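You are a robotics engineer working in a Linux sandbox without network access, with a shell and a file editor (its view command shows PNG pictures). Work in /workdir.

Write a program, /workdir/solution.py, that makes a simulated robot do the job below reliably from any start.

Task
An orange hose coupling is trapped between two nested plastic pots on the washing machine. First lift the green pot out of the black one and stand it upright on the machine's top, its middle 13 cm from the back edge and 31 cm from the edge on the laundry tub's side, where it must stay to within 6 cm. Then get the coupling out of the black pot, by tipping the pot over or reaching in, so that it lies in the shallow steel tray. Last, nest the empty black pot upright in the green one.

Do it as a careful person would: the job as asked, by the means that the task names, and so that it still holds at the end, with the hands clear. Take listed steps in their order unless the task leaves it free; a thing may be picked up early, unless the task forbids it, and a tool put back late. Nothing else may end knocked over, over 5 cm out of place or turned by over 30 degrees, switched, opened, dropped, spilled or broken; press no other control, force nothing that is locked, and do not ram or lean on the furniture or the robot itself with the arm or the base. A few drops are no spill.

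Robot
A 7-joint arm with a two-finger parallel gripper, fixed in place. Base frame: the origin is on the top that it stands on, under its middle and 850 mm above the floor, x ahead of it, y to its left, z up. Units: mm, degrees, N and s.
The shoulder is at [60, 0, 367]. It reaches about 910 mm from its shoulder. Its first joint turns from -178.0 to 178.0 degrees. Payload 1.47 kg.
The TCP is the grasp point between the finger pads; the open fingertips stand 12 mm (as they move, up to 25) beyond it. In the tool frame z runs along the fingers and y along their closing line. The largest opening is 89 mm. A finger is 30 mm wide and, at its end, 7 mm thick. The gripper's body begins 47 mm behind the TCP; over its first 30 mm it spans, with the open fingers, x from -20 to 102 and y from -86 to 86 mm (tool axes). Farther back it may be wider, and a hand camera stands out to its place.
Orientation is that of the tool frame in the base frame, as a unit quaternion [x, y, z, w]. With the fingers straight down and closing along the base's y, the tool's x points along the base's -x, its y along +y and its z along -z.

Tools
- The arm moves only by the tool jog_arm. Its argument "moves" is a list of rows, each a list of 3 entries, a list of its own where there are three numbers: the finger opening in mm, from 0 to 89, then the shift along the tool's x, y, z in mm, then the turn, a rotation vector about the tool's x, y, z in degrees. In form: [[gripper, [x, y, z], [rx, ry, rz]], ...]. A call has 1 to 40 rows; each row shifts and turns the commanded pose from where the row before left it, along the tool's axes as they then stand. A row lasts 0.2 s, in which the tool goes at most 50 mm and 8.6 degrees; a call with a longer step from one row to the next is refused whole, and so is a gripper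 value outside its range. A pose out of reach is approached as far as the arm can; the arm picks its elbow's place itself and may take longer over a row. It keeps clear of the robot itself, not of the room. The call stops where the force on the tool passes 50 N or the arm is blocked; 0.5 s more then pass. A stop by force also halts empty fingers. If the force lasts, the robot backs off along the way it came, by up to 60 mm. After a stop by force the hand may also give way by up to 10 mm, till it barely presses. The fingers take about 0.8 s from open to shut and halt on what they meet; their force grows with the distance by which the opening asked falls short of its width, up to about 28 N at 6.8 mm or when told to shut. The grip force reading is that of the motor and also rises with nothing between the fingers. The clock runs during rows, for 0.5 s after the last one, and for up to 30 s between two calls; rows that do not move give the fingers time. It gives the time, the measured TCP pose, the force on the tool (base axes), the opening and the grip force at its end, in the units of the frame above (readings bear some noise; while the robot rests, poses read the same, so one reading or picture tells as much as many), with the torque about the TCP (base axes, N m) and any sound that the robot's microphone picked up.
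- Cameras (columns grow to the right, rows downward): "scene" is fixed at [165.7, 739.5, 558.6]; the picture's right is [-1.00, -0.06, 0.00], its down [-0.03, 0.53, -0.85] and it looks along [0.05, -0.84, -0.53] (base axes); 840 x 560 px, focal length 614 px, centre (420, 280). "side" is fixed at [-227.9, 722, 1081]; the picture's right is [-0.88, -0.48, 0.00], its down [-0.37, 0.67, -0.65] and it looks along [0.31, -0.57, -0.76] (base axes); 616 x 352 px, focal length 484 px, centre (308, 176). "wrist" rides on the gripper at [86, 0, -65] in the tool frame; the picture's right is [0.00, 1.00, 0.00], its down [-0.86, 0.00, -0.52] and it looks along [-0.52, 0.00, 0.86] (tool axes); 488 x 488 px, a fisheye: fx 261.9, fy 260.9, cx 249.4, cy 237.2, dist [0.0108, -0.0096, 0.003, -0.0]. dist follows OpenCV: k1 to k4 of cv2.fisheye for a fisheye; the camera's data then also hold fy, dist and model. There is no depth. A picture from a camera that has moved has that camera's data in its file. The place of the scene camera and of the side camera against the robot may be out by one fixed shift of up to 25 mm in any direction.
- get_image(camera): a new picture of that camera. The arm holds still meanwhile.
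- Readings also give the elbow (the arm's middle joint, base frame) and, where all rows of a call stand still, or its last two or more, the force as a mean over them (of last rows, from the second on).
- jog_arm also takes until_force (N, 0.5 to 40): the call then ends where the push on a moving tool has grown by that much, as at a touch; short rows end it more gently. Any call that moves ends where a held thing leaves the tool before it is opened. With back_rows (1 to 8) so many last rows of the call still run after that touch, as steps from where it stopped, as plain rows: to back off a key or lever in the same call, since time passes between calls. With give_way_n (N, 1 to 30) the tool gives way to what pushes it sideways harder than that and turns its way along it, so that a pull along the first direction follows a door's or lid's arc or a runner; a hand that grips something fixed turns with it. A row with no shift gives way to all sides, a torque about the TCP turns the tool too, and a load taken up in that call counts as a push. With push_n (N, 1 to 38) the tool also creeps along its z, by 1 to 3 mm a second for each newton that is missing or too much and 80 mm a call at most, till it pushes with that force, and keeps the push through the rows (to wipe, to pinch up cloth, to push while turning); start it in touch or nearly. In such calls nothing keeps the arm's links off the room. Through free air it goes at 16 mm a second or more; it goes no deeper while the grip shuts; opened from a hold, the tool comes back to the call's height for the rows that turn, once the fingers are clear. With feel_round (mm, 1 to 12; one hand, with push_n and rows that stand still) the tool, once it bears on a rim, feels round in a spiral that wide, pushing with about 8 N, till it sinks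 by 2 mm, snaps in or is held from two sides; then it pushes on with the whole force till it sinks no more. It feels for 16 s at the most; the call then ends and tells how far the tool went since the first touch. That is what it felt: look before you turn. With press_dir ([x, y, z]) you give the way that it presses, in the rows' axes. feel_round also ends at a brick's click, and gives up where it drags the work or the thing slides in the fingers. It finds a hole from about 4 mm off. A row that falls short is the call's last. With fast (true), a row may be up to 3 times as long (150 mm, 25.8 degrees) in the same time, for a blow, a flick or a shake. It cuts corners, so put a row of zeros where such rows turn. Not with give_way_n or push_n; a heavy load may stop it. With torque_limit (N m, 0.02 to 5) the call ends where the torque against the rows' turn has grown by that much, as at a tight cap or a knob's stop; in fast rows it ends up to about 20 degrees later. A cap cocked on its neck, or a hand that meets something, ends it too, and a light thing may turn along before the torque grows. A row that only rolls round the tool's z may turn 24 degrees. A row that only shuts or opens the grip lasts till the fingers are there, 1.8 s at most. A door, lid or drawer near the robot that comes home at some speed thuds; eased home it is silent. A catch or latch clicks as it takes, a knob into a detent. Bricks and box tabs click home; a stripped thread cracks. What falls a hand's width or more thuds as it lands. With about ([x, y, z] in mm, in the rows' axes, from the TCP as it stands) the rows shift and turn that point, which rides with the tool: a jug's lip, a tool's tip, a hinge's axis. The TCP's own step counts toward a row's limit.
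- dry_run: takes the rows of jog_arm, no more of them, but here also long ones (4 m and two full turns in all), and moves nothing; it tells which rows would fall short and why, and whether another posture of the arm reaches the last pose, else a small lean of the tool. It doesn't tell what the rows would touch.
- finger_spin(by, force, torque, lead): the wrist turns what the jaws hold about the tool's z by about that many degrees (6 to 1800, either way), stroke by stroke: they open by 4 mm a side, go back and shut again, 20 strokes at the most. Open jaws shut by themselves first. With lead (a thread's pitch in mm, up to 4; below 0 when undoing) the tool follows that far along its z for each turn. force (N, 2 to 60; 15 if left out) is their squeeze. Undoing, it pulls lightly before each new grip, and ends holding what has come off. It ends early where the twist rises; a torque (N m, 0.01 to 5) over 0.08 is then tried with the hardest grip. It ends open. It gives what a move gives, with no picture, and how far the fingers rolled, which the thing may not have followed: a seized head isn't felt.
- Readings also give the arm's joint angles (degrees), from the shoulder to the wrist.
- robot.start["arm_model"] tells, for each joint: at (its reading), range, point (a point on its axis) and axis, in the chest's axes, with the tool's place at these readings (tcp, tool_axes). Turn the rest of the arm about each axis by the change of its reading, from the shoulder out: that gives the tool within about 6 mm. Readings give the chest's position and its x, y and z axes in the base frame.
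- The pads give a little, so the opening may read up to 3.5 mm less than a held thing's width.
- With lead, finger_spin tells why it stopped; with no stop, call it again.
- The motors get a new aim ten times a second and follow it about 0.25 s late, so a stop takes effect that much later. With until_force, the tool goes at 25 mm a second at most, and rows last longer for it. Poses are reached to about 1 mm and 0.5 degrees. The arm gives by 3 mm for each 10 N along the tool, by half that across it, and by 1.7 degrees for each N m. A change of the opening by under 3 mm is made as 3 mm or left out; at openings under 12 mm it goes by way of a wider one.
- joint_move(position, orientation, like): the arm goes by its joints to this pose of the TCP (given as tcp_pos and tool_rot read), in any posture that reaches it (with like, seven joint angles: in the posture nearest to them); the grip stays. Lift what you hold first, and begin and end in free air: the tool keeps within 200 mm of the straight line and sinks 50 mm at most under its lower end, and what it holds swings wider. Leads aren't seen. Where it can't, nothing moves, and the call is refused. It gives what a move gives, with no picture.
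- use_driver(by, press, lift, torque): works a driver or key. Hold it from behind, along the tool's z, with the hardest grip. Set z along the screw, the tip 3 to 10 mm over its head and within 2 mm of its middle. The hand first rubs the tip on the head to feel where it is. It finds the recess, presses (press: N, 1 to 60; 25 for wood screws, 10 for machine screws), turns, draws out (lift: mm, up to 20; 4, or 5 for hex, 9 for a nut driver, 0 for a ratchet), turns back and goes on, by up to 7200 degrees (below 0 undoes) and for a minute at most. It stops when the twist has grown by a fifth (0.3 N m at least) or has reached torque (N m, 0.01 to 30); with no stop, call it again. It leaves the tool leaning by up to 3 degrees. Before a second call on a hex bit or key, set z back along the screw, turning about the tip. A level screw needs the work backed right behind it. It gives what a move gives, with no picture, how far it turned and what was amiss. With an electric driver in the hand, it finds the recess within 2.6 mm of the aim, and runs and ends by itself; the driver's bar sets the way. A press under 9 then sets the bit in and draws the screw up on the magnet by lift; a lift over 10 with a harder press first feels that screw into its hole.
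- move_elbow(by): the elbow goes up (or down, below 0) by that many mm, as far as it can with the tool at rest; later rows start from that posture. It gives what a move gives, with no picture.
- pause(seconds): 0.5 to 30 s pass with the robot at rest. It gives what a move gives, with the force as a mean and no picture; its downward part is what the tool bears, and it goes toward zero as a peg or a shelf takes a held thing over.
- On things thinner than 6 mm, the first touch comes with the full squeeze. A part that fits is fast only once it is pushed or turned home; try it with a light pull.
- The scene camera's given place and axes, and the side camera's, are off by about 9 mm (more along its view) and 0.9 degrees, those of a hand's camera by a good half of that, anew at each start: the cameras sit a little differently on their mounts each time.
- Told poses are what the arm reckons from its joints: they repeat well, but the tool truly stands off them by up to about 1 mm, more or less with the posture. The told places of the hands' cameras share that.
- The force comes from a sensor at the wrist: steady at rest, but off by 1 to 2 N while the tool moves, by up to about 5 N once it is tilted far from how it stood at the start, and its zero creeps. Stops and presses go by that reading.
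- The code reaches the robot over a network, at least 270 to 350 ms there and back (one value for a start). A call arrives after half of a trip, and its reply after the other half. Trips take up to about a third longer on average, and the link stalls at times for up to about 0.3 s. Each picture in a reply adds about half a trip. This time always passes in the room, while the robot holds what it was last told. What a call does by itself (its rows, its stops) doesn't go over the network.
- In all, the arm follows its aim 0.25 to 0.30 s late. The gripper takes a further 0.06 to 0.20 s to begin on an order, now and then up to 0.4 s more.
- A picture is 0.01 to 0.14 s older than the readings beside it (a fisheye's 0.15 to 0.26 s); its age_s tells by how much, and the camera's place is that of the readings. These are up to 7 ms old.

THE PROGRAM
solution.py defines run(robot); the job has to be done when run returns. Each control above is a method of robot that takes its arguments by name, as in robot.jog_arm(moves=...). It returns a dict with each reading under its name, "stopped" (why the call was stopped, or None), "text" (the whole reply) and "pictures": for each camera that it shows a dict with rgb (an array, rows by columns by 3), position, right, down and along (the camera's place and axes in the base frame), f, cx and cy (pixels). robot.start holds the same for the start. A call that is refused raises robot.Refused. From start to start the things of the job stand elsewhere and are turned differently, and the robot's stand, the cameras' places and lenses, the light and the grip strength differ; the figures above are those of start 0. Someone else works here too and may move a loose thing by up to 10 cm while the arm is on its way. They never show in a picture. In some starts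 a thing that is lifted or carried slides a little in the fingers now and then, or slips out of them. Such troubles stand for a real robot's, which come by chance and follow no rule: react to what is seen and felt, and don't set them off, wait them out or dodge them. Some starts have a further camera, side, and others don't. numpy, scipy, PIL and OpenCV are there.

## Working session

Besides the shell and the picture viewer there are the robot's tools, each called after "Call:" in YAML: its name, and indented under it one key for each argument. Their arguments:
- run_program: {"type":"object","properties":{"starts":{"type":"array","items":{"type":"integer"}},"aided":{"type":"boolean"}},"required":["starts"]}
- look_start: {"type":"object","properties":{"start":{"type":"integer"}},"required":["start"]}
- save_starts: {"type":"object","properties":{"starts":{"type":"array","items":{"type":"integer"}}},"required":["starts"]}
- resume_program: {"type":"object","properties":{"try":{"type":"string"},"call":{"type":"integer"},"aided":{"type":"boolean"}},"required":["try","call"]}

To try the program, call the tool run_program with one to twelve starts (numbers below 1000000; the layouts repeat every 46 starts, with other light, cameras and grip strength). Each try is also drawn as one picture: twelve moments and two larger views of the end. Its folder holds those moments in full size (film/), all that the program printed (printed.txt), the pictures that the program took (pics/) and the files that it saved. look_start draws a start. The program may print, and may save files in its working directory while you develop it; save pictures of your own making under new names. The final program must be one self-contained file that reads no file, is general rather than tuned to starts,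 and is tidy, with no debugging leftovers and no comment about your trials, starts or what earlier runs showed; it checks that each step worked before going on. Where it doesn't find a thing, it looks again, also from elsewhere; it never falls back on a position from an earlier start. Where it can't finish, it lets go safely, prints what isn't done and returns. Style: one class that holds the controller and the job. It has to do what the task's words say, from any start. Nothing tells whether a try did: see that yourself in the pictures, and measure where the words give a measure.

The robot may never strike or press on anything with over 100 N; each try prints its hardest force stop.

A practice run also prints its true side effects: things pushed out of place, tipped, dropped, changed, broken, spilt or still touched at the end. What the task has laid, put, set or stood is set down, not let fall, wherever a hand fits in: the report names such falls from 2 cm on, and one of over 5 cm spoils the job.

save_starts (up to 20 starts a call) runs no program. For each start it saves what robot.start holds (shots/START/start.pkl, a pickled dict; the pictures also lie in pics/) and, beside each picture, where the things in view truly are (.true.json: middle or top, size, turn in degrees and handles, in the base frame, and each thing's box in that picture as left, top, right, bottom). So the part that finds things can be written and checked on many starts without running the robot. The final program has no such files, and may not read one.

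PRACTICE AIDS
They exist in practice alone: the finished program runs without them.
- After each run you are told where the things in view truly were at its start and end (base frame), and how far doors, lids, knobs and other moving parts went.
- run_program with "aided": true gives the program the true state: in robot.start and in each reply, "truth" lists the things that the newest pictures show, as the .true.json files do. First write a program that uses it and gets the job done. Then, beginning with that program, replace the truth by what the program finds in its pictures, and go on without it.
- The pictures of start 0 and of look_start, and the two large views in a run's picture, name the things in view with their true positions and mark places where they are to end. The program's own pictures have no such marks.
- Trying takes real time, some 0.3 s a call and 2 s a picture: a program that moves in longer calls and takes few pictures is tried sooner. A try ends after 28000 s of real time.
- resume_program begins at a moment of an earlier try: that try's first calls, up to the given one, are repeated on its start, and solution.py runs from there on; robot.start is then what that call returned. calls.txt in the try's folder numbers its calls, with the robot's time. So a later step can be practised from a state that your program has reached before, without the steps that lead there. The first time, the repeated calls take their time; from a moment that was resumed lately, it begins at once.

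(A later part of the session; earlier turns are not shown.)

View /tmp/a.png

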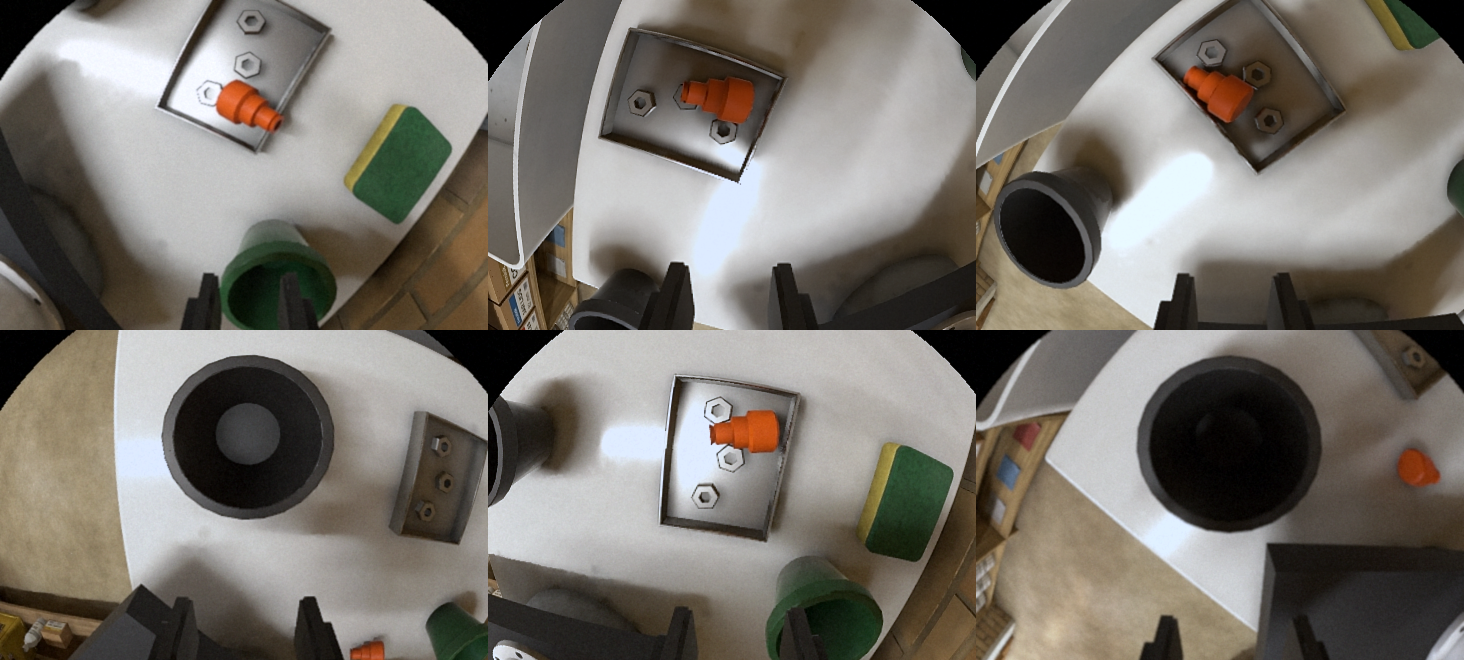

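```bash
cd /workdir && wc -l src/*.py && cat build.sh && cat src/a_geo.py
```

```text
   223 src/a_geo.py
   348 src/b_see.py
   663 src/c_job.py
  1234 src/v.py
  2468 total
#!/bin/bash
cd /workdir
cat src/a_geo.py src/b_see.py src/c_job.py > src/v.py
if [ "$1" = final ]; then cp src/v.py solution.py; else cat src/v.py dev/hook.py $2 > solution.py; fi
python -c "import ast;ast.parse(open('solution.py').read())" && wc -l solution.py
"""Stand the green pot aside, lay the hose coupling in the tray, nest the black pot in the green one.

Lengths are in mm and angles in degrees, in the robot's base frame unless said otherwise.
A pose is a pair: the TCP's place and a matrix whose columns are the tool's axes.
"""
from itertools import islice, product, takewhile
from types import SimpleNamespace as Record

import cv2
import numpy as np
from scipy.ndimage import maximum_filter1d
from scipy.optimize import least_squares
from scipy.spatial.transform import Rotation

UP = np.array([0.0, 0.0, 1.0])
FLAT = np.array([1.0, 1.0, 0.0])
SHOULDER = np.array([60.0, 0.0, 0.0])
WRIST_BEHIND = 250.0
AROUND = np.arange(0.0, 360.0, 3.0)

# The top's own x points away from the laundry tub and its y to the wall.
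TOP_SIZE = np.array([600.0, 550.0])
GOAL_FROM_TUB_SIDE, GOAL_FROM_BACK = 310.0, 130.0

POT_HEIGHT, RIM_OUT, RIM_IN, POT_FOOT, POT_FLOOR = 81.5, 46.4, 39.5, 28.0, 6.0
POT_TAPER, POT_LYING = 11.0, 80.0  # its wall against its axis; its axis against the vertical when it lies
PINCH_RADIUS, PINCH_DEPTH = 41.5, {"green": 28.0, "black": 21.0}
NESTED_RIM, STACKED_RIM = 106.5, 133.5
TRAY_SIZE, TRAY_HEIGHT, TRAY_FLOOR = np.array([120.0, 90.0]), 22.0, 3.0
NUT_RADIUS, NUT_TOP = 11.5, 13.0
SPONGE_TOP = 32.0
COUPLING = np.array([(15.7, 0.5), (15.7, 17.0), (11.7, 30.0), (7.6, 46.0)])  # radius, height
NECK_TAPER = 0.6  # width lost for each mm toward the tip
COUPLING_LYING = 106.0  # its axis against the vertical when it lies on its side


# ---------------------------------------------------------------- geometry

def unit(heading):
    angle = np.radians(heading)
    return np.stack([np.cos(angle), np.sin(angle), np.zeros_like(angle)], -1)


def heading_of(vector):
    return np.degrees(np.arctan2(vector[1], vector[0]))


def bearing(point):
    return heading_of(point - SHOULDER)


def wrap(angle):
    return (angle + 180) % 360 - 180


def apart(a, b):
    return np.linalg.norm((a - b)[..., :2], axis=-1)


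def first(items):
    return items[0]


def turn(vector):
    return Rotation.from_rotvec(vector, degrees=True).as_matrix()


def turn_between(start, end):
    return Rotation.from_matrix(start.T @ end).as_rotvec(degrees=True)


def frame(yaw):
    return turn(yaw * UP)


def down(heading, tilt=0.0, lean=0.0):
    """Tool axes with the fingers down and the camera toward the heading; tilt swings the fingers that way."""
    return frame(heading) @ np.diag([1, -1, -1]) @ turn([0, tilt, 0]) @ turn([lean, 0, 0])


def camera_heading(axes):
    return heading_of(axes[:, 1]) + 90 if abs(axes[2, 1]) < 0.7 else heading_of(axes[:, 0])


def twist_of(pose):
    """The camera's heading against the arm's bearing."""
    return wrap(camera_heading(pose[1]) - bearing(pose[0]))


def shifted(pose, shift):
    return pose[0] + shift, pose[1]


def at_height(pose, z):
    return pose[0] * FLAT + z * UP, pose[1]


def arc(start, end, twist=0.0):
    """Poses from one to another round the robot's column; twist is about what the wrist has at the outset."""
    ends = np.array([np.r_[bearing(position), apart(position, SHOULDER), position[2], twist_of((position, axes)),
                           turn_between(down(camera_heading(axes)), axes)] for position, axes in (start, end)])
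    ends[0, 3] = twist + wrap(ends[0, 3] - twist)
    count = int(np.max(np.abs(ends[1] - ends[0]) / [5, 25, 40, 7, 7, 7, 7])) + 1
    return [(SHOULDER + unit(way) * radius + z * UP, down(way + spin) @ turn(slant))
            for way, radius, z, spin, *slant in np.linspace(*ends, count + 1)]


def righting(axis):
    """The shortest turn that brings an axis upright."""
    return Rotation.align_vectors([UP], [axis])[0].as_matrix()


def tilt_of(axis):
    return np.degrees(np.arccos(np.clip(axis[2], -1, 1)))


def leaning(heading, tilt):
    return unit(heading) * np.sin(np.radians(tilt)) + UP * np.cos(np.radians(tilt))


def circle(axis, headings=AROUND):
    """Unit vectors all round an axis."""
    one = np.cross(axis, np.eye(3)[np.abs(axis).argmin()])
    one /= np.linalg.norm(one)
    return unit(headings)[:, :2] @ [one, np.cross(axis, one)]


def rectangle(size, yaw, spacing):
    """Points round a centred rectangle, and the headings of its outward normals."""
    points, normals = [], []
    for side in range(4):
        out, run = size[side % 2] / 2, size[1 - side % 2] / 2
        along = np.arange(-run + spacing / 2, run, spacing)
        points.append(out * unit(yaw + 90 * side) + along[:, None] * unit(yaw + 90 * side + 90))
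        normals.append(np.full(len(along), yaw + 90.0 * side))
    return np.concatenate(points), np.concatenate(normals)


def block(middle, heights, size=(0, 0), yaw=0.0, radius=0.0):
    """An upright obstacle: a box, widened all round by a radius."""
    return Record(middle=np.array(middle, float) * FLAT, heights=heights, half=np.divide(size, 2),
                  axes=frame(yaw), radius=radius)


def corners(obstacle):
    x, y = obstacle.half + obstacle.radius
    return obstacle.middle + np.array(list(product((-x, x), (-y, y), obstacle.heights))) @ obstacle.axes.T


def gap_to(obstacle, points):
    beyond = np.maximum(np.abs((points - obstacle.middle) @ obstacle.axes)[..., :2] - obstacle.half, 0)
    side = np.linalg.norm(beyond, axis=-1) - obstacle.radius
    height = np.maximum(obstacle.heights[0] - points[..., 2], points[..., 2] - obstacle.heights[1])
    return np.hypot(np.maximum(side, 0), np.maximum(height, 0)) + np.minimum(np.maximum(side, height), 0)


def pot_at(rim, axis=UP):
    """A pot, its origin being the centre of its rim."""
    ring = circle(axis, AROUND[::5])
    points = np.r_[rim + RIM_OUT * ring, rim - 14 * axis + RIM_OUT * ring, rim - POT_HEIGHT * axis + POT_FOOT * ring]
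    return Record(origin=rim, axis=axis, middle=rim - POT_HEIGHT / 2 * axis, upright=axis[2] > 0.7, points=points)


def coupling_at(foot, axis=UP):
    """The coupling, its origin being the centre of its wide end."""
    ring = circle(axis, AROUND[::5])
    points = np.concatenate([foot + height * axis + radius * ring for radius, height in COUPLING])
    return Record(origin=foot, axis=axis, middle=foot + 20 * axis, upright=axis[2] > 0.7, points=points)


def resting(thing_at, middle, axis, floor):
    """A pot or the coupling with its middle over a point and its lowest part on a floor."""
    thing = thing_at(np.zeros(3), axis)
    return thing_at((middle - thing.middle) * FLAT + (floor - thing.points[:, 2].min()) * UP, axis)


def finger_reach(opening):
    """How far the fingertips stand beyond the TCP."""
    return 25 - 13 * (opening / 89) ** 2


def finger_points(opening, side):
    half, tip = opening / 2, finger_reach(opening)
    outline = [(half, tip), (half + 7, tip), (half + 10, tip - 20), (half, tip - 40), (half + 16, tip - 40),
               (half + 25, tip - 55), (half + 42, tip - 80)]
    return np.array([(x, side * y, z) for x in (-15, 0, 15) for y, z in outline])


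def hand_points(pose, opening):
    """Points on the fingers, camera, body and wrist."""
    camera = list(product((50, 76, 102), (-24, 0, 24), (-47, -100)))
    body = [(*(radius * unit(a))[:2], z) for a in np.arange(0.0, 360, 30)
            for radius, z in ((30, -60), (50, -90), (55, -130), (55, -180), (55, -240), (55, -300))]
    return pose[0] + np.r_[finger_points(opening, -1), finger_points(opening, 1), camera, body] @ pose[1].T


def arm_pose(model, joints):
    """The tool's pose at these joint angles, with a point on each joint's axis and that axis (chest frame)."""
    axes, shift, points, directions = np.eye(3), np.zeros(3), [], []
    for at, point, axis, angle in zip(model["at"], np.array(model["point"]), np.array(model["axis"]), joints):
        points.append(axes @ point + shift)
        directions.append(axes @ axis)
        axes = axes @ turn(axis / np.linalg.norm(axis) * (angle - at))
        shift = points[-1] - axes @ point
    return axes @ model["tcp"] + shift, axes @ np.transpose(model["tool_axes"]), np.array(points), np.array(directions)


def solve_arm(model, position, axes, guess):
    """Joint angles near the guess for a pose (chest frame), with the elbow in the arm's plane; or None."""
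    joints, moving = np.array(guess, float), [0, 1, 3, 4, 5, 6]
    for _ in range(30):
        tcp, tool, points, directions = arm_pose(model, joints)
        error = np.r_[position - tcp, 300 * np.radians(tool @ turn_between(tool, axes))]
        if np.abs(error).max() < 0.5:
            return joints
        slopes = np.c_[np.cross(directions, tcp - points), 300 * directions][moving]
        step = np.degrees(np.linalg.solve(slopes @ slopes.T + 100 * np.eye(6), slopes @ error))
        joints[moving] += step / max(1, np.abs(step).max() / 15)
    return None


STAND = [block((0, 44, 0), (0, 100), (276, 348)), block(SHOULDER, (0, 440), radius=70),
         block((-110, 170, 0), (0, 1200), radius=45)]
```

```bash
cd /workdir && cat src/b_see.py
```

```text
# ---------------------------------------------------------------- pictures

def make_view(picture):
    """A white-balanced picture with its camera; 'free' marks the pixels that show the room."""
    rgb = picture["rgb"].astype(np.float32)
    pale, unclipped = rgb.min(2), rgb.max(2) < 245
    white = np.median(rgb[unclipped & (pale >= np.percentile(pale[unclipped], 88))], 0)
    return Record(rgb=rgb / white, free=np.ones(rgb.shape[:2], np.float32), dist=picture.get("dist"),
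                  position=np.array(picture["position"], float),
                  axes=np.c_[picture["right"], picture["down"], picture["along"]],
                  focal=np.array([picture["f"], picture.get("fy", picture["f"])]),
                  centre=np.array([picture["cx"], picture["cy"]]))


def remounted(view, mount):
    """The view with its camera shifted and turned on its mount."""
    return Record(**{**vars(view), "position": view.position + view.axes @ mount[:3],
                     "axes": view.axes @ turn(mount[3:])})


def project(view, points):
    q = (points - view.position) @ view.axes
    if view.dist is None:
        return view.centre + view.focal * q[..., :2] / np.maximum(q[..., 2:], 1.0)
    across = np.hypot(q[..., 0], q[..., 1]) + 1e-9
    angle = np.arctan2(across, q[..., 2])
    bent = angle * np.polyval([*view.dist[::-1], 1.0], angle * angle)
    return view.centre + view.focal * q[..., :2] * (bent / across)[..., None]


def onto_plane(view, pixel, z):
    """Roughly where a fisheye pixel's ray meets the level plane at height z."""
    offset = (pixel - view.centre) / view.focal
    angle = np.linalg.norm(offset) + 1e-9
    ray = view.axes @ np.r_[offset * np.sin(angle) / angle, np.cos(angle)]
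    return view.position + ray * (z - view.position[2]) / min(ray[2], -0.05)


def sample(image, pixels):
    return cv2.remap(image, pixels.astype(np.float32), None, cv2.INTER_LINEAR)


def silhouette(view, points):
    """A mask of the pixels covered by the convex hull of the points."""
    return cv2.fillConvexPoly(np.zeros_like(view.free), cv2.convexHull(np.int32(project(view, points))), 1)


def without(view, points):
    return Record(**{**vars(view), "free": view.free * (1 - cv2.dilate(silhouette(view, points), np.ones((5, 5))))})


def without_hand(view, pose, opening):
    rows, cols = np.indices(view.free.shape)
    off_axis = np.hypot(cols - view.centre[0], rows - view.centre[1]) / view.focal[0]
    view.free = np.float32((off_axis < 1.08) & (rows < view.centre[1] + 0.56 * view.focal[1]))
    for side in (-1, 1):
        finger = finger_points(opening, side)
        for part in (finger[finger[:, 2] > -30], finger[finger[:, 2] < -10]):
            view = without(view, pose[0] + part @ pose[1].T)
    return view


def greenness(rgb):
    r, g, b = np.moveaxis(rgb, -1, 0)
    return np.clip((g - np.maximum(r, b)) / (g + 0.05) / 0.2, 0, 1)


def blackness(rgb):
    return np.clip((0.5 - rgb.max(-1)) / 0.2, 0, 1) * (1 - greenness(rgb))


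def whiteness(rgb):
    value = rgb.max(-1)
    return np.clip((value - 0.25) / 0.4, 0, 1) * np.clip((rgb.min(-1) / (value + 0.03) - 0.55) / 0.3, 0, 1)


def brickness(rgb):
    return np.clip((rgb[..., 0] - rgb[..., 1]) / (rgb.max(-1) + 0.05) / 0.1 - 1, 0, 1)


POT_TINT = {"green": greenness, "black": blackness}


def plan_view(view, middle, z, half, step):
    """The picture as laid on the level plane at height z, with the lie of its edges."""
    span = np.arange(-half, half + step / 2, step)
    points = np.stack([*np.meshgrid(middle[0] + span, middle[1] + span), np.full((len(span),) * 2, z)], -1)
    pixels = project(view, points)
    rgb = sample(view.rgb, pixels)
    seen = cv2.erode(np.float32(sample(view.free, pixels) > 0.99), np.ones((3, 3)))
    smooth = cv2.GaussianBlur(np.sqrt(rgb + 0.02), (0, 0), 0.8)
    gx, gy = (cv2.Sobel(smooth, cv2.CV_32F, *order, scale=1 / 8) for order in ((1, 0), (0, 1)))
    weight = seen / ((gx * gx + gy * gy).sum(2) + 0.012 ** 2)
    return Record(points=points, step=step, rgb=rgb, seen=seen,
                  edges=np.array([(gx * gx - gy * gy).sum(2), (2 * gx * gy).sum(2)]) * weight)


def mean_along(plan, image, offsets, weights=1.0):
    """For each place of the plan, the weighted mean of the image at these offsets from it."""
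    cells = np.rint(offsets[:, :2] / plan.step).astype(int)
    n = np.abs(cells).max()
    kernel = np.zeros((2 * n + 1,) * 2, np.float32)
    np.add.at(kernel, (cells[:, 1] + n, cells[:, 0] + n), weights / len(cells))
    return cv2.filter2D(np.float32(image), -1, kernel, borderType=cv2.BORDER_CONSTANT)


def outline_score(plan, offsets, normals):
    """How well the edges follow an outline, given by its points and the headings of its normals."""
    return sum(mean_along(plan, plan.edges[i], offsets, unit(2 * normals)[:, i]) for i in (0, 1))


def peak(plan, score):
    index = np.unravel_index(np.argmax(score), score.shape)
    return float(score[index]), plan.points[index].copy()


def peaks(plan, score, least, spacing):
    """The peaks above a least score, best first."""
    while score.max() > least:
        best = peak(plan, score)
        score = score * (apart(plan.points, best[1]) > spacing)
        yield best


def fit_outline(view, outline, thing_at, lying, floor):
    """The pot or coupling, standing on a floor or lying there at its tilt, that best fills an outline in the view."""
    middle = onto_plane(view, (outline.min(0) + outline.max(0)) / 2, floor + 20)
    ways = unit(AROUND[::5])[:, :2].T
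    extent, scale = (outline @ ways).max(0) + 0.3, np.linalg.norm(middle - view.position) / view.focal[0]

    def fit(heading, tilt):
        def posed(x):
            return resting(thing_at, x, leaning(x[2], tilt), floor)

        result = least_squares(lambda x: ((project(view, posed(x).points) @ ways).max(0) - extent) * scale,
                               np.r_[middle[:2], heading + 360], loss="soft_l1", f_scale=0.7, max_nfev=40)
        return Record(**vars(posed(result.x)), misfit=np.abs(result.fun).mean())

    return min([fit(0, 0)] + [fit(heading, lying) for heading in range(0, 360, 90)], key=lambda each: each.misfit)


# ---------------------------------------------------------------- finding the pots

def rim_scores(view, colour, middle, z, half, step=2.0):
    """A plan at height z, and how well the rim of an upright pot matches round each of its places."""
    plan = plan_view(view, middle, z, half + 56, step)
    ring = unit(AROUND)
    tint = POT_TINT[colour](plan.rgb) * plan.seen
    seen = np.maximum(mean_along(plan, plan.seen, 43 * ring), 0.6)
    inside = mean_along(plan, tint, np.r_[42 * ring, 36 * ring, 30 * ring]) / seen
    outside = mean_along(plan, tint, 55 * ring) / seen
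    edges = sum(outline_score(plan, radius * ring, AROUND) for radius in (RIM_OUT, RIM_IN)) / (2 * seen)
    within = np.all(np.abs(plan.points - middle)[..., :2] <= half, 2)
    return plan, np.clip(inside - 0.5 * outside, 0, 1) * (edges + 0.2) * within


def rim_edges(view, centre, axis, reach):
    """Rays (camera axes) to those edges of a rim that stand against something behind, and their radii."""
    ring = circle(axis)
    radii = np.where(ring @ (view.position - centre) < RIM_OUT, RIM_OUT, RIM_IN)
    points = centre + (radii[:, None] + np.arange(-reach - 0.5, reach + 0.6, 0.25))[..., None] * ring[:, None]
    pixels = project(view, points)
    profile = sample(cv2.GaussianBlur(np.sqrt(view.rgb + 0.02), (0, 0), 0.7), pixels)
    slope = np.linalg.norm(profile[:, 4:] - profile[:, :-4], axis=2)
    best = slope.argmax(1)
    good = (sample(view.free, pixels).min(1) > 0.99) & (slope.max(1) > 0.02) & (best > 0) & (best < slope.shape[1] - 1)
    return (points[np.arange(len(ring)), best + 2][good] - view.position) @ view.axes, radii[good]


def rim_misfit(view, edges, centre, axis):
    rays = edges[0] @ view.axes.T
    hits = view.position + rays * (((centre - view.position) @ axis) / (rays @ axis))[:, None]
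    return np.linalg.norm(hits - centre, axis=1) - edges[1]


def refine_rim(view, pose, guess, leeway):
    """Fit the numbers that give a rim's pose(centre, axis) to its edges; share is how much of the rim bears it out."""
    for reach in (3.5, 2.5, 2.0):
        edges = rim_edges(view, *pose(guess), reach)
        fit = least_squares(lambda x: np.r_[x / leeway, rim_misfit(view, edges, *pose(x))],
                            guess, loss="cauchy", f_scale=0.5)
        guess = fit.x
    centre, axis = pose(guess)
    return Record(centre=centre, axis=axis, share=np.sum(np.abs(fit.fun[len(guess):]) < 0.9) / len(AROUND))


def find_rim(view, colour, middle, half, heights):
    """The rim of an upright pot, its height told by its size; or None."""
    rims = []
    for z in heights:
        for _, spot in islice(peaks(*rim_scores(view, colour, middle, z, half), 0.3, 40), 3):
            for point in view.position + (spot - view.position) * np.arange(0.91, 1.1, 0.03)[:, None]:
                centre = peak(*rim_scores(view, colour, point, point[2], 6))[1]
                rim = refine_rim(view, lambda x: (centre + x, UP), np.zeros(3), 20)
                rim.score = rim_scores(view, colour, rim.centre, rim.centre[2], 1, 1.0)[1].max()
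                if rim.share > 0.35 and rim.score > 0.4 and abs(rim.centre[2] - z) < 20:
                    rims.append(rim)
    return max(rims, key=lambda rim: rim.share + rim.score, default=None)


def fit_mount(views, centres):
    """The hand camera's true seat (shift, turn) from views of the stacked pot; also its rim and the worst view's share."""
    start = np.r_[np.median(centres, 0)[:2], STACKED_RIM]
    edges = [rim_edges(view, centre, UP, 2.0) for view, centre in zip(views, centres)]

    def misfits(x):
        return [rim_misfit(remounted(view, x[:6]), e, start + x[6:], UP) for view, e in zip(views, edges)]

    def residuals(x):
        return np.r_[np.concatenate(misfits(x)) / 3, x[:6] / [16, 16, 16, 1.6, 1.6, 1.6], x[8] / 4]

    x = least_squares(residuals, np.zeros(9), loss="soft_l1", f_scale=0.3).x
    edges = [rim_edges(remounted(view, x[:6]), start + x[6:], UP, 3.0) for view in views]
    x = least_squares(residuals, x, loss="cauchy", f_scale=0.25).x
    return x[:6], start + x[6:], min(np.sum(np.abs(m) < 1.0) for m in misfits(x)) / len(AROUND)


def fit_held_pot(view, pinch, tool, centre, axis):
    """The rim of the pot in the fingers, which may have slid or swung about the pinch."""
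    def pose(x):
        swing = turn(tool @ x[2:])
        return pinch + tool @ [x[0], 0, x[1]] + swing @ (centre - pinch), swing @ axis

    fits = [refine_rim(view, pose, np.array([0, slide, 0, swing, 0.0]), np.array([4, 10, 4, 10, 2]))
            for slide, swing in product((0, 6, 12), (0, -12, 12))]
    fits[0].share += 0.05
    return max(fits, key=lambda rim: rim.share)


def find_fallen_pot(view, colour, top):
    """A pot that lies on its side on the top, or None."""
    tint = POT_TINT[colour](cv2.GaussianBlur(view.rgb, (0, 0), 1.0)) * view.free * silhouette(view, over_top(top))
    fits = [fit_outline(view, contour[:, 0], pot_at, POT_LYING, 0.0) for level in (0.5, 0.9)
            for contour in cv2.findContours(cv2.morphologyEx(np.uint8(tint > level), cv2.MORPH_OPEN, np.ones((5, 5))),
                                            cv2.RETR_EXTERNAL, cv2.CHAIN_APPROX_SIMPLE)[0]
            if cv2.contourArea(contour) > 500]
    fallen = [fit for fit in fits if not fit.upright and fit.misfit < 4.0 and within_top(top, fit.middle) > 0]
    return min(fallen, key=lambda fit: fit.misfit, default=None)


# ---------------------------------------------------------------- finding the top, tray, nuts and sponge

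def find_top(views):
    """The machine's top: its middle and its yaw, told by the brick wall behind it; or None."""
    plans = [plan_view(view, np.zeros(3), 0.0, 680, 4.0) for view in views]
    cover = np.maximum(sum(plan.seen for plan in plans), 1)

    def merged(measure):
        return sum(measure(plan) * plan.seen for plan in plans) / cover

    white, brick = merged(lambda p: whiteness(p.rgb)), merged(lambda p: brickness(p.rgb))
    plan = Record(points=plans[0].points, step=plans[0].step, edges=merged(lambda p: p.edges))
    behind = np.array(list(product(range(-240, 241, 12), range(305, 390, 12), [0.0])))

    def match(yaw):
        points, normals = rectangle(TOP_SIZE, yaw, plan.step)
        step = 10 * unit(normals)
        contrast = mean_along(plan, white, np.r_[points - step, points + step], np.repeat([2, -2], len(points)))
        area = mean_along(plan, white, np.concatenate([points * k for k in (0.4, 0.6, 0.75, 0.9)]))
        wall = mean_along(plan, brick, behind @ frame(yaw).T)
        bears_robot = np.all(np.abs(plan.points @ frame(yaw))[..., :2] < TOP_SIZE / 2 - 50, 2)
        score = (outline_score(plan, points, normals) + contrast + area) * np.clip(2 * wall, 0, 1) * bears_robot
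        return *peak(plan, score), yaw

    yaw = max(map(match, np.arange(-180, 180, 4.0)), key=first)[2]
    score, centre, yaw = max(map(match, yaw + np.arange(-3, 3.1)), key=first)
    return Record(middle=centre, yaw=yaw, axes=frame(yaw)) if score > 1.1 else None


def find_tray(view, middle, half):
    """The tray's middle and the heading of its long side, or None."""
    def match(plan, yaw):
        points, normals = rectangle(TRAY_SIZE - 1, yaw, plan.step)
        sides = [outline_score(plan, points[normals == n], normals[normals == n]) for n in np.unique(normals)]
        not_sponge = 1 - mean_along(plan, greenness(plan.rgb), 0.5 * points)
        return *peak(plan, (0.7 * np.mean(sides, 0) + 0.3 * np.min(sides, 0)) * not_sponge), yaw

    coarse = plan_view(view, middle, TRAY_HEIGHT, half + 76, 2.5)
    _, centre, yaw = max((match(coarse, yaw) for yaw in np.arange(0, 180, 4.0)), key=first)
    fine = plan_view(view, centre, TRAY_HEIGHT, 84, 1.0)
    score, centre, yaw = max((match(fine, yaw + change) for change in np.arange(-4, 4.1)), key=first)
    return Record(middle=centre * FLAT, yaw=yaw) if score > 0.5 else None


def shows_tray(view, tray):
    """Whether those parts of the tray's outline that the view shows are still in their place."""
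    plan = plan_view(view, tray.middle, TRAY_HEIGHT, 84, 1.0)
    points, normals = rectangle(TRAY_SIZE - 1, tray.yaw, plan.step)
    score = outline_score(plan, points, normals) / np.maximum(mean_along(plan, plan.seen, points), 0.3)
    return score[apart(plan.points, tray.middle) < 7].max() > 0.7


def within_tray(tray, points):
    """How far inside the tray's walls the points lie."""
    return np.min(TRAY_SIZE / 2 - 1.5 - np.abs((points - tray.middle) @ frame(tray.yaw))[..., :2], -1)


def find_nuts(view, tray):
    """The middles of the nuts in the tray."""
    plan = plan_view(view, tray.middle, NUT_TOP, 85, 1.0)
    flats, bore = (np.max([outline_score(plan, radius * unit(AROUND), AROUND) for radius in radii], 0)
                   for radii in ((10, 11), (5, 6)))
    from_walls = TRAY_SIZE / 2 - np.abs((plan.points - tray.middle) @ frame(tray.yaw))[..., :2]
    score = np.minimum(flats, bore) * (from_walls.min(2) > 10) * (from_walls.max(2) > 20)
    return [nut * FLAT for _, nut in peaks(plan, score, 0.35, 25)]


def find_sponge(view, top):
    """The sponge as an obstacle, or None; a green pot must be masked in the view."""
    plan = plan_view(view, top.middle, SPONGE_TOP, 400, 2.0)
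    patch = cv2.morphologyEx(np.uint8(greenness(plan.rgb) * plan.seen > 0.5), cv2.MORPH_OPEN, np.ones((5, 5)))
    for contour in cv2.findContours(patch, cv2.RETR_EXTERNAL, cv2.CHAIN_APPROX_SIMPLE)[0]:
        middle, size, yaw = cv2.minAreaRect(contour)
        size, centre = np.multiply(size, plan.step), plan.points[0, 0] + np.r_[middle, 0] * plan.step
        if np.allclose(sorted(size), (60, 90), atol=15) and within_top(top, centre) > -20:
            return block(centre, (0, SPONGE_TOP), size, yaw, radius=4)
    return None


def over_top(top):
    """Points round the space that things on the machine's top may take up."""
    edge = top.middle + rectangle(TOP_SIZE + 20, top.yaw, 50)[0]
    return np.r_[edge, edge + 40 * UP]


def within_top(top, points):
    """How far inside the edges of the machine's top the points lie."""
    return np.min(TOP_SIZE / 2 - np.abs((points - top.middle) @ top.axes)[..., :2], -1)


# ---------------------------------------------------------------- finding the coupling

def orange_outline(view, region, level):
    """Outline pixels of the strongest orange patch in front of the region's points, or None."""
    smooth = cv2.GaussianBlur(view.rgb, (0, 0), 0.7)
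    orange = smooth[..., 0] - 1.3 * smooth[..., 1]
    strength = cv2.blur(orange, (5, 5))
    pure = cv2.blur(smooth[..., 0] - 1.9 * smooth[..., 1], (5, 5)) * silhouette(view, region)
    seed = np.unravel_index(pure.argmax(), pure.shape)
    if pure[seed] < 0.05 or strength[seed] < 0.09:
        return None
    nearby = strength[max(seed[0] - 20, 0):seed[0] + 21, max(seed[1] - 20, 0):seed[1] + 21]
    patch = cv2.morphologyEx(np.uint8(orange > level * nearby.max()), cv2.MORPH_OPEN, np.ones((3, 3)))
    labels = cv2.connectedComponents(cv2.dilate(patch, np.ones((3, 3))))[1]
    rows, cols = np.nonzero((labels == labels[seed]) & (patch > 0))
    return cv2.convexHull(np.c_[cols, rows].astype(np.float32))[:, 0] if len(rows) > 15 else None
```

```bash
cd /workdir && sed -n 1,340p src/c_job.py
```

```text
# ---------------------------------------------------------------- the robot and its job

class PotJob:
    """Controller and job. A step that cannot be finished raises RuntimeError."""

    def __init__(self, robot):
        self.robot = robot
        self.reading = robot.start
        self.aim = self.pose
        self.opening = min(89.0, robot.start["grip_width"])
        self.mount = np.zeros(6)
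        self.top = self.tray = self.sponge = self.coupling = self.held = None
        self.pots = {}
        self.overviews = []

    def run(self):
        steps = [("find the pots and the machine's top", self.survey),
                 ("stand the green pot at its place", self.stand_green_pot),
                 ("lay the coupling in the tray", self.lay_coupling),
                 ("nest the black pot in the green one", self.nest_black_pot),
                 ("check the tray once more", self.finish)]
        for done, (_, step) in enumerate(steps):
            try:
                step()
            except (RuntimeError, self.robot.Refused) as trouble:
                self.let_go()
                print(f"Stopped: {trouble}. Not done: " + "; ".join(name for name, _ in steps[done:]) + ".")
                return
        print("Done: the coupling lies in the tray and the black pot is nested in the green one.")

    def finish(self):
        self.lay_coupling()
        self.travel(self.overviews[0])

    # ------------------------------------------------------------ moving

    @property
    def pose(self):
        return np.array(self.reading["tcp_pos"], float), Rotation.from_quat(self.reading["tool_rot"]).as_matrix()

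    def follow(self, poses, step=40.0, **guard):
        """Jog straight from pose to pose; True if the last was reached."""
        rows, (position, axes) = [], self.aim
        for goal, goal_axes in poses:
            swing = turn_between(axes, goal_axes)
            count = int(max(1, np.ceil(np.linalg.norm(goal - position) / step), np.ceil(np.linalg.norm(swing) / 8)))
            for i in range(count):
                shift = (goal - position) / count @ axes @ turn(swing * i / count)
                rows.append([float(self.opening), shift.tolist(), (swing / count).tolist()])
            position, axes = goal, goal_axes
        for start in range(0, len(rows), 40):
            self.reading = self.robot.jog_arm(moves=rows[start:start + 40], **guard)
            if self.reading["stopped"]:
                break
        arrived = (not self.reading["stopped"] and np.linalg.norm(self.pose[0] - position) < 5
                   and np.linalg.norm(turn_between(self.pose[1], axes)) < 3)
        self.aim = (position, axes) if arrived else self.pose
        return arrived

    def touch(self, pose, force, step=2.5):
        """Creep toward a pose until something resists; returns how far short of it the tool stopped."""
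        self.follow([pose], step, until_force=force)
        return np.linalg.norm(self.pose[0] - pose[0])

    def rise_to(self, z):
        return self.aim[0][2] > z - 2 or self.follow([at_height(self.aim, z)], 25)

    def posture(self, pose):
        """Joint angles for a pose, well inside their ranges and with the forearm clear of the wall; or None."""
        model, twist = self.robot.start["arm_model"], twist_of(pose)
        chest, chest_axes = np.array(self.robot.start["chest position"]), np.array(self.robot.start["chest axes"])
        joints = solve_arm(model, chest_axes @ (pose[0] - chest), chest_axes @ pose[1],
                           [bearing(pose[0]), -15, 0, 140, 0, 50, -twist])
        low, high = np.transpose(model["range"])
        if joints is None or np.any(joints < low + 5) or np.any(joints > high - 5):
            return None
        forearm = chest + np.linspace(*arm_pose(model, joints)[2][[3, 5]], 8) @ chest_axes
        clear = all(gap_to(obstacle, forearm).min() > 80 for obstacle in self.wall_and_towel())
        return joints if clear and abs(joints[4]) < 100 and max(abs(joints[6]), abs(twist)) < 140 else None

    def swing_to(self, pose):
        """Go to a pose by the joints, which also sets the arm's posture right."""
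        joints = self.posture(pose)
        if joints is None:
            return False
        try:
            self.reading = self.robot.joint_move(position=pose[0].tolist(), like=joints.tolist(),
                                                 orientation=Rotation.from_matrix(pose[1]).as_quat().tolist())
        except self.robot.Refused:
            return False
        arrived = not self.reading["stopped"] and np.linalg.norm(self.pose[0] - pose[0]) < 5
        self.aim = pose if arrived else self.pose
        return arrived

    def mind_elbow(self):
        """Raise the elbow if it strays to the side; False if the upper arm has wound up too far for that."""
        if abs(self.reading["joint angles"][2]) > 70:
            return False
        wrist = self.aim[0] - WRIST_BEHIND * self.aim[1][:, 2]
        if abs((self.reading["elbow"] - SHOULDER) @ unit(bearing(wrist) + 90)) > 150:
            self.reading = self.robot.move_elbow(by=250.0)
        return True

    def glide(self, path, step=40.0):
        """Follow a long path leg by leg, minding the elbow between the legs; True if its end was reached."""
        legs = np.array_split(np.arange(len(path)), len(path) // 10 + 1)
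        return all(self.follow([path[i] for i in leg], step) and self.mind_elbow() for leg in legs)

    def travel(self, pose):
        """Go to a pose over whatever stands between, carrying a load low; True if it was reached."""
        loaded, path = self.holding(), arc(self.aim, pose)
        heights = np.array([position[2] for position, _ in path])
        heights = np.maximum(heights.min() if loaded else np.maximum(heights, 135),
                             maximum_filter1d([self.safe_height(each) for each in path], 3))
        path = [at_height(each, z) for each, z in zip(path, heights)]
        if self.rise_to(heights[0]) and self.glide(path[1:] + [pose], 25 if loaded else 40):
            return True
        if loaded and not self.holding():
            return False
        z = max(heights.max() + 50, 200)
        if not self.rise_to(z):  # the arm is folded too tightly: go outward, with the fingers down
            position, axes = self.aim
            outward = max(0, 260 - apart(position, SHOULDER)) * unit(bearing(position))
            self.follow([at_height((position + outward, down(camera_heading(axes))), z)])
        return self.aim[0][2] > z - 40 and self.swing_to(at_height(pose, max(z, pose[0][2]))) and self.follow([pose])

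    def set_opening(self, opening):
        self.opening = opening
        self.reading = self.robot.jog_arm(moves=[[float(opening), [0, 0, 0], [0, 0, 0]]] * 2)

    def take(self, name, thing, pose, widths):
        """Creep to a pose and shut the fingers; True if they then hold something as wide as this thing."""
        start, opening = self.aim, self.opening
        if self.touch(pose, 5, 4) < 7:
            self.set_opening(0)
            if widths[0] < self.reading["grip_width"] < widths[1]:
                self.note_hold(name, thing)
                self.follow([shifted(self.aim, 15 * UP)], 5)
                return self.holding()
            self.set_opening(opening)
        self.follow([start], 15)
        return False

    def note_hold(self, name, thing):
        """Note the pose of the thing in the fingers, in the tool's frame."""
        position, axes = self.pose
        self.held = Record(name=name, width=self.reading["grip_width"], origin=(thing.origin - position) @ axes,
                           axis=thing.axis @ axes, points=(thing.points - position) @ axes)

    def held_pose(self):
        position, axes = self.pose
        return position + axes @ self.held.origin, axes @ self.held.axis

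    def holding(self):
        """Whether a thing is still in the fingers; one that has just left them is taken to be below."""
        if self.held is not None and self.reading["grip_width"] < max(1.5, self.held.width / 5):
            below = self.held_pose()[0] * FLAT
            if self.held.name in POT_TINT:
                self.pots[self.held.name] = pot_at(below + POT_HEIGHT * UP)
            else:
                self.coupling = coupling_at(below)
            self.held = None
        return self.held is not None

    def release(self, opening, retreat):
        self.set_opening(min(opening, 89))
        self.held = None
        self.follow([shifted(self.aim, retreat)], 15)

    def let_go(self):
        """Set down whatever is held where it is, and raise the hand."""
        if self.holding():
            self.touch(at_height(self.aim, -5 - (self.held.points @ self.aim[1].T)[:, 2].min()), 3)
            self.release(self.reading["grip_width"] + 16, -50 * self.aim[1][:, 2])
        self.rise_to(200)

    # ------------------------------------------------------------ room to move

    def free_pots(self):
        return {name: pot for name, pot in self.pots.items() if not (self.holding() and name == self.held.name)}

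    def wall_and_towel(self):
        if self.top is None:
            return []
        along, outward, _ = self.top.axes.T
        back = self.top.middle + outward * TOP_SIZE[1] / 2
        return [block(back + 100 * outward, (0, 2000), (3000, 200), self.top.yaw),
                block(back + 130 * along, (325, 590), (360, 140), self.top.yaw)]

    def obstacles(self, skip=()):
        found = {name: block(pot.middle, (0, pot.points[:, 2].max()), (40 * (not pot.upright), 0),
                             heading_of(pot.axis), RIM_OUT) for name, pot in self.free_pots().items()}
        if self.tray:
            found["tray"] = block(self.tray.middle, (0, TRAY_HEIGHT), TRAY_SIZE, self.tray.yaw)
        if self.sponge:
            found["sponge"] = self.sponge
        return STAND + self.wall_and_towel() + [obstacle for name, obstacle in found.items() if name not in skip]

    def clearance(self, points, skip=()):
        return min(gap_to(obstacle, points).min() for obstacle in self.obstacles(skip))

    def swept_points(self, pose):
        """Points on the hand and its load, with the tool at a pose."""
        points = hand_points(pose, self.reading["grip_width"])
        return np.r_[points, pose[0] + self.held.points @ pose[1].T] if self.holding() else points

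    def safe_height(self, pose):
        """The least TCP height at which the hand and its load pass over the low things near a pose."""
        points = self.swept_points(at_height(pose, 0))
        beneath = np.max([obstacle.heights[1] * (gap_to(obstacle, points * FLAT + UP) < 25)
                          for obstacle in self.obstacles() if obstacle.heights[1] < 200], 0)
        return (beneath - points[:, 2]).max() + 22

    def choose(self, options, skip=(), wanted=15.0):
        """The cheapest of these (cost, pose) options that the arm reaches with room to spare; or None."""
        ranked = []
        for cost, pose in options:
            room = self.clearance(self.swept_points(pose), skip)
            if room > 1:
                ranked.append((cost + 8 * max(0, wanted - room), pose))
        return next((pose for _, pose in sorted(ranked, key=first) if self.posture(pose) is not None), None)

    def headings(self, point, twist=0.0):
        """Camera headings for work at a point, each with its cost; twist is the best one against the arm's bearing."""
        now = camera_heading(self.aim[1])
        return [(0.3 * abs(other - twist) + 0.1 * abs(wrap(bearing(point) + other - now)), bearing(point) + other)
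                for other in np.arange(-90.0, 91, 15)]

    def places_near(self, point, within, room):
        """Places on the top, nearest to a point first, that have so much room all round."""
        places = point * FLAT + np.array([r * unit(a) for r in np.arange(0.0, within + 1, 10) for a in AROUND[::10]])[11:]
        gaps = np.min([gap_to(obstacle, places + UP) for obstacle in self.obstacles()], 0)
        return places[(gaps > room) & (within_top(self.top, places) > room) & (apart(places, SHOULDER) > 215)]

    # ------------------------------------------------------------ looking

    def look(self):
        picture = self.robot.get_image(camera="wrist")["pictures"]["wrist"]
        view = without_hand(remounted(make_view(picture), self.mount), self.pose, self.reading["grip_width"])
        if self.holding():
            view.with_load = view
            view = without(view, self.pose[0] + self.held.points @ self.pose[1].T)
        return view

    def look_down_on(self, point, z, twist):
        """A view with the camera nearly over a point and the TCP at about height z."""
        pose = self.choose([(cost + 2 * (80 - back) + lift, at_height((point - back * unit(heading), down(heading)), z + lift))
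                            for cost, heading in self.headings(point, twist)
                            for back in (80, 60, 30, -20) for lift in (0, 60)])
        if pose is not None:
            self.travel(pose)
        return self.look()

    def search(self, find, near, z, twist=0.0):
        """Look for a thing over where it was last, then from the overviews, and then from over where it shows."""
        for overview in [None] + self.overviews:
            if overview is not None:
                self.travel(at_height(overview, 260) if self.holding() else overview)
                found = find(self.look())
                if found is None:
                    continue
                near = found.middle
            for _ in range(3):
                found = find(self.look_down_on(near, z, twist))
                if found is None:
                    break
                if apart(found.middle, near) < 25:
                    return found
                near = found.middle
        return None

    def see_pot(self, view, colour, middle=None, half=330):
        """Note where an upright pot is, if the view shows it."""
        heights = (POT_HEIGHT, STACKED_RIM if colour == "green" else NESTED_RIM)
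        rim = find_rim(view, colour, self.top.middle if middle is None else middle, half, heights)
        if rim is None or within_top(self.top, rim.centre) < 0:
            return None
        self.note_pot(colour, rim.centre)
        return self.pots[colour]

    def note_pot(self, colour, rim):
        """Note an upright pot, and the other one too if the rim's height shows that it stands in that."""
        self.pots[colour] = pot_at(rim)
        if rim[2] > POT_HEIGHT + 20:
            self.pots["black" if colour == "green" else "green"] = pot_at(np.r_[rim[:2], POT_HEIGHT])

    def see_fallen_pot(self, view, colour):
        for obstacle in filter(None, (STAND[0], self.sponge)):
            view = without(view, corners(obstacle))
        pot = find_fallen_pot(view, colour, self.top)
        self.pots[colour] = pot or self.pots[colour]
        return pot

    def seek_pot(self, colour):
        z = max(self.pots[colour].origin[2], POT_HEIGHT) + (115 if self.holding() else 70)
        pot = self.search(lambda view: self.see_pot(view, colour) or self.see_fallen_pot(view, colour),
                          self.pots[colour].middle, z)
        if pot is None:
            raise RuntimeError(f"the {colour} pot is nowhere to be seen")
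        return pot

    def see_tray(self, view):
        """Note where the tray, its nuts and the sponge are, if the view shows them; returns the tray."""
        for pot in self.free_pots().values():
            view = without(view, pot.points)
        self.sponge = find_sponge(view, self.top) or self.sponge
        tray = find_tray(view, self.top.middle, 320)
        if tray:
            self.tray, tray.nuts = tray, find_nuts(view, tray)
        return tray

    # ------------------------------------------------------------ where everything is

    def survey(self):
        way = self.leave_start()
        views, stack = [], None
        for change in (0, -40, 30, -60, 60):
            pose = SHOULDER + 250 * unit(way + change) + 410 * UP, down(way + change)
            if self.top and self.clearance(self.swept_points(pose)) < 15 or not self.travel(pose):
                continue
            self.overviews.append(pose)
            views.append(self.look())
            self.top = find_top(views)
            stack = find_rim(views[-1], "green", SHOULDER, 480, [STACKED_RIM]) or stack
            if len(views) > 1 and self.top and stack:
                break
        else:
            raise RuntimeError("the stacked pots or the machine's edges were not found")
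        self.calibrate(stack.centre)
        views = [remounted(view, self.mount) for view in views]
        self.top = find_top(views) or self.top
        for view in views:
            self.see_tray(view)

    def leave_start(self):
        """Bring the hand to a good posture over the pots, as the fixed cameras show them; returns their bearing."""
        score, rim = max((peak(*rim_scores(make_view(picture), "green", SHOULDER, STACKED_RIM, 480))
                          for picture in self.robot.start["pictures"].values()), key=first)
```

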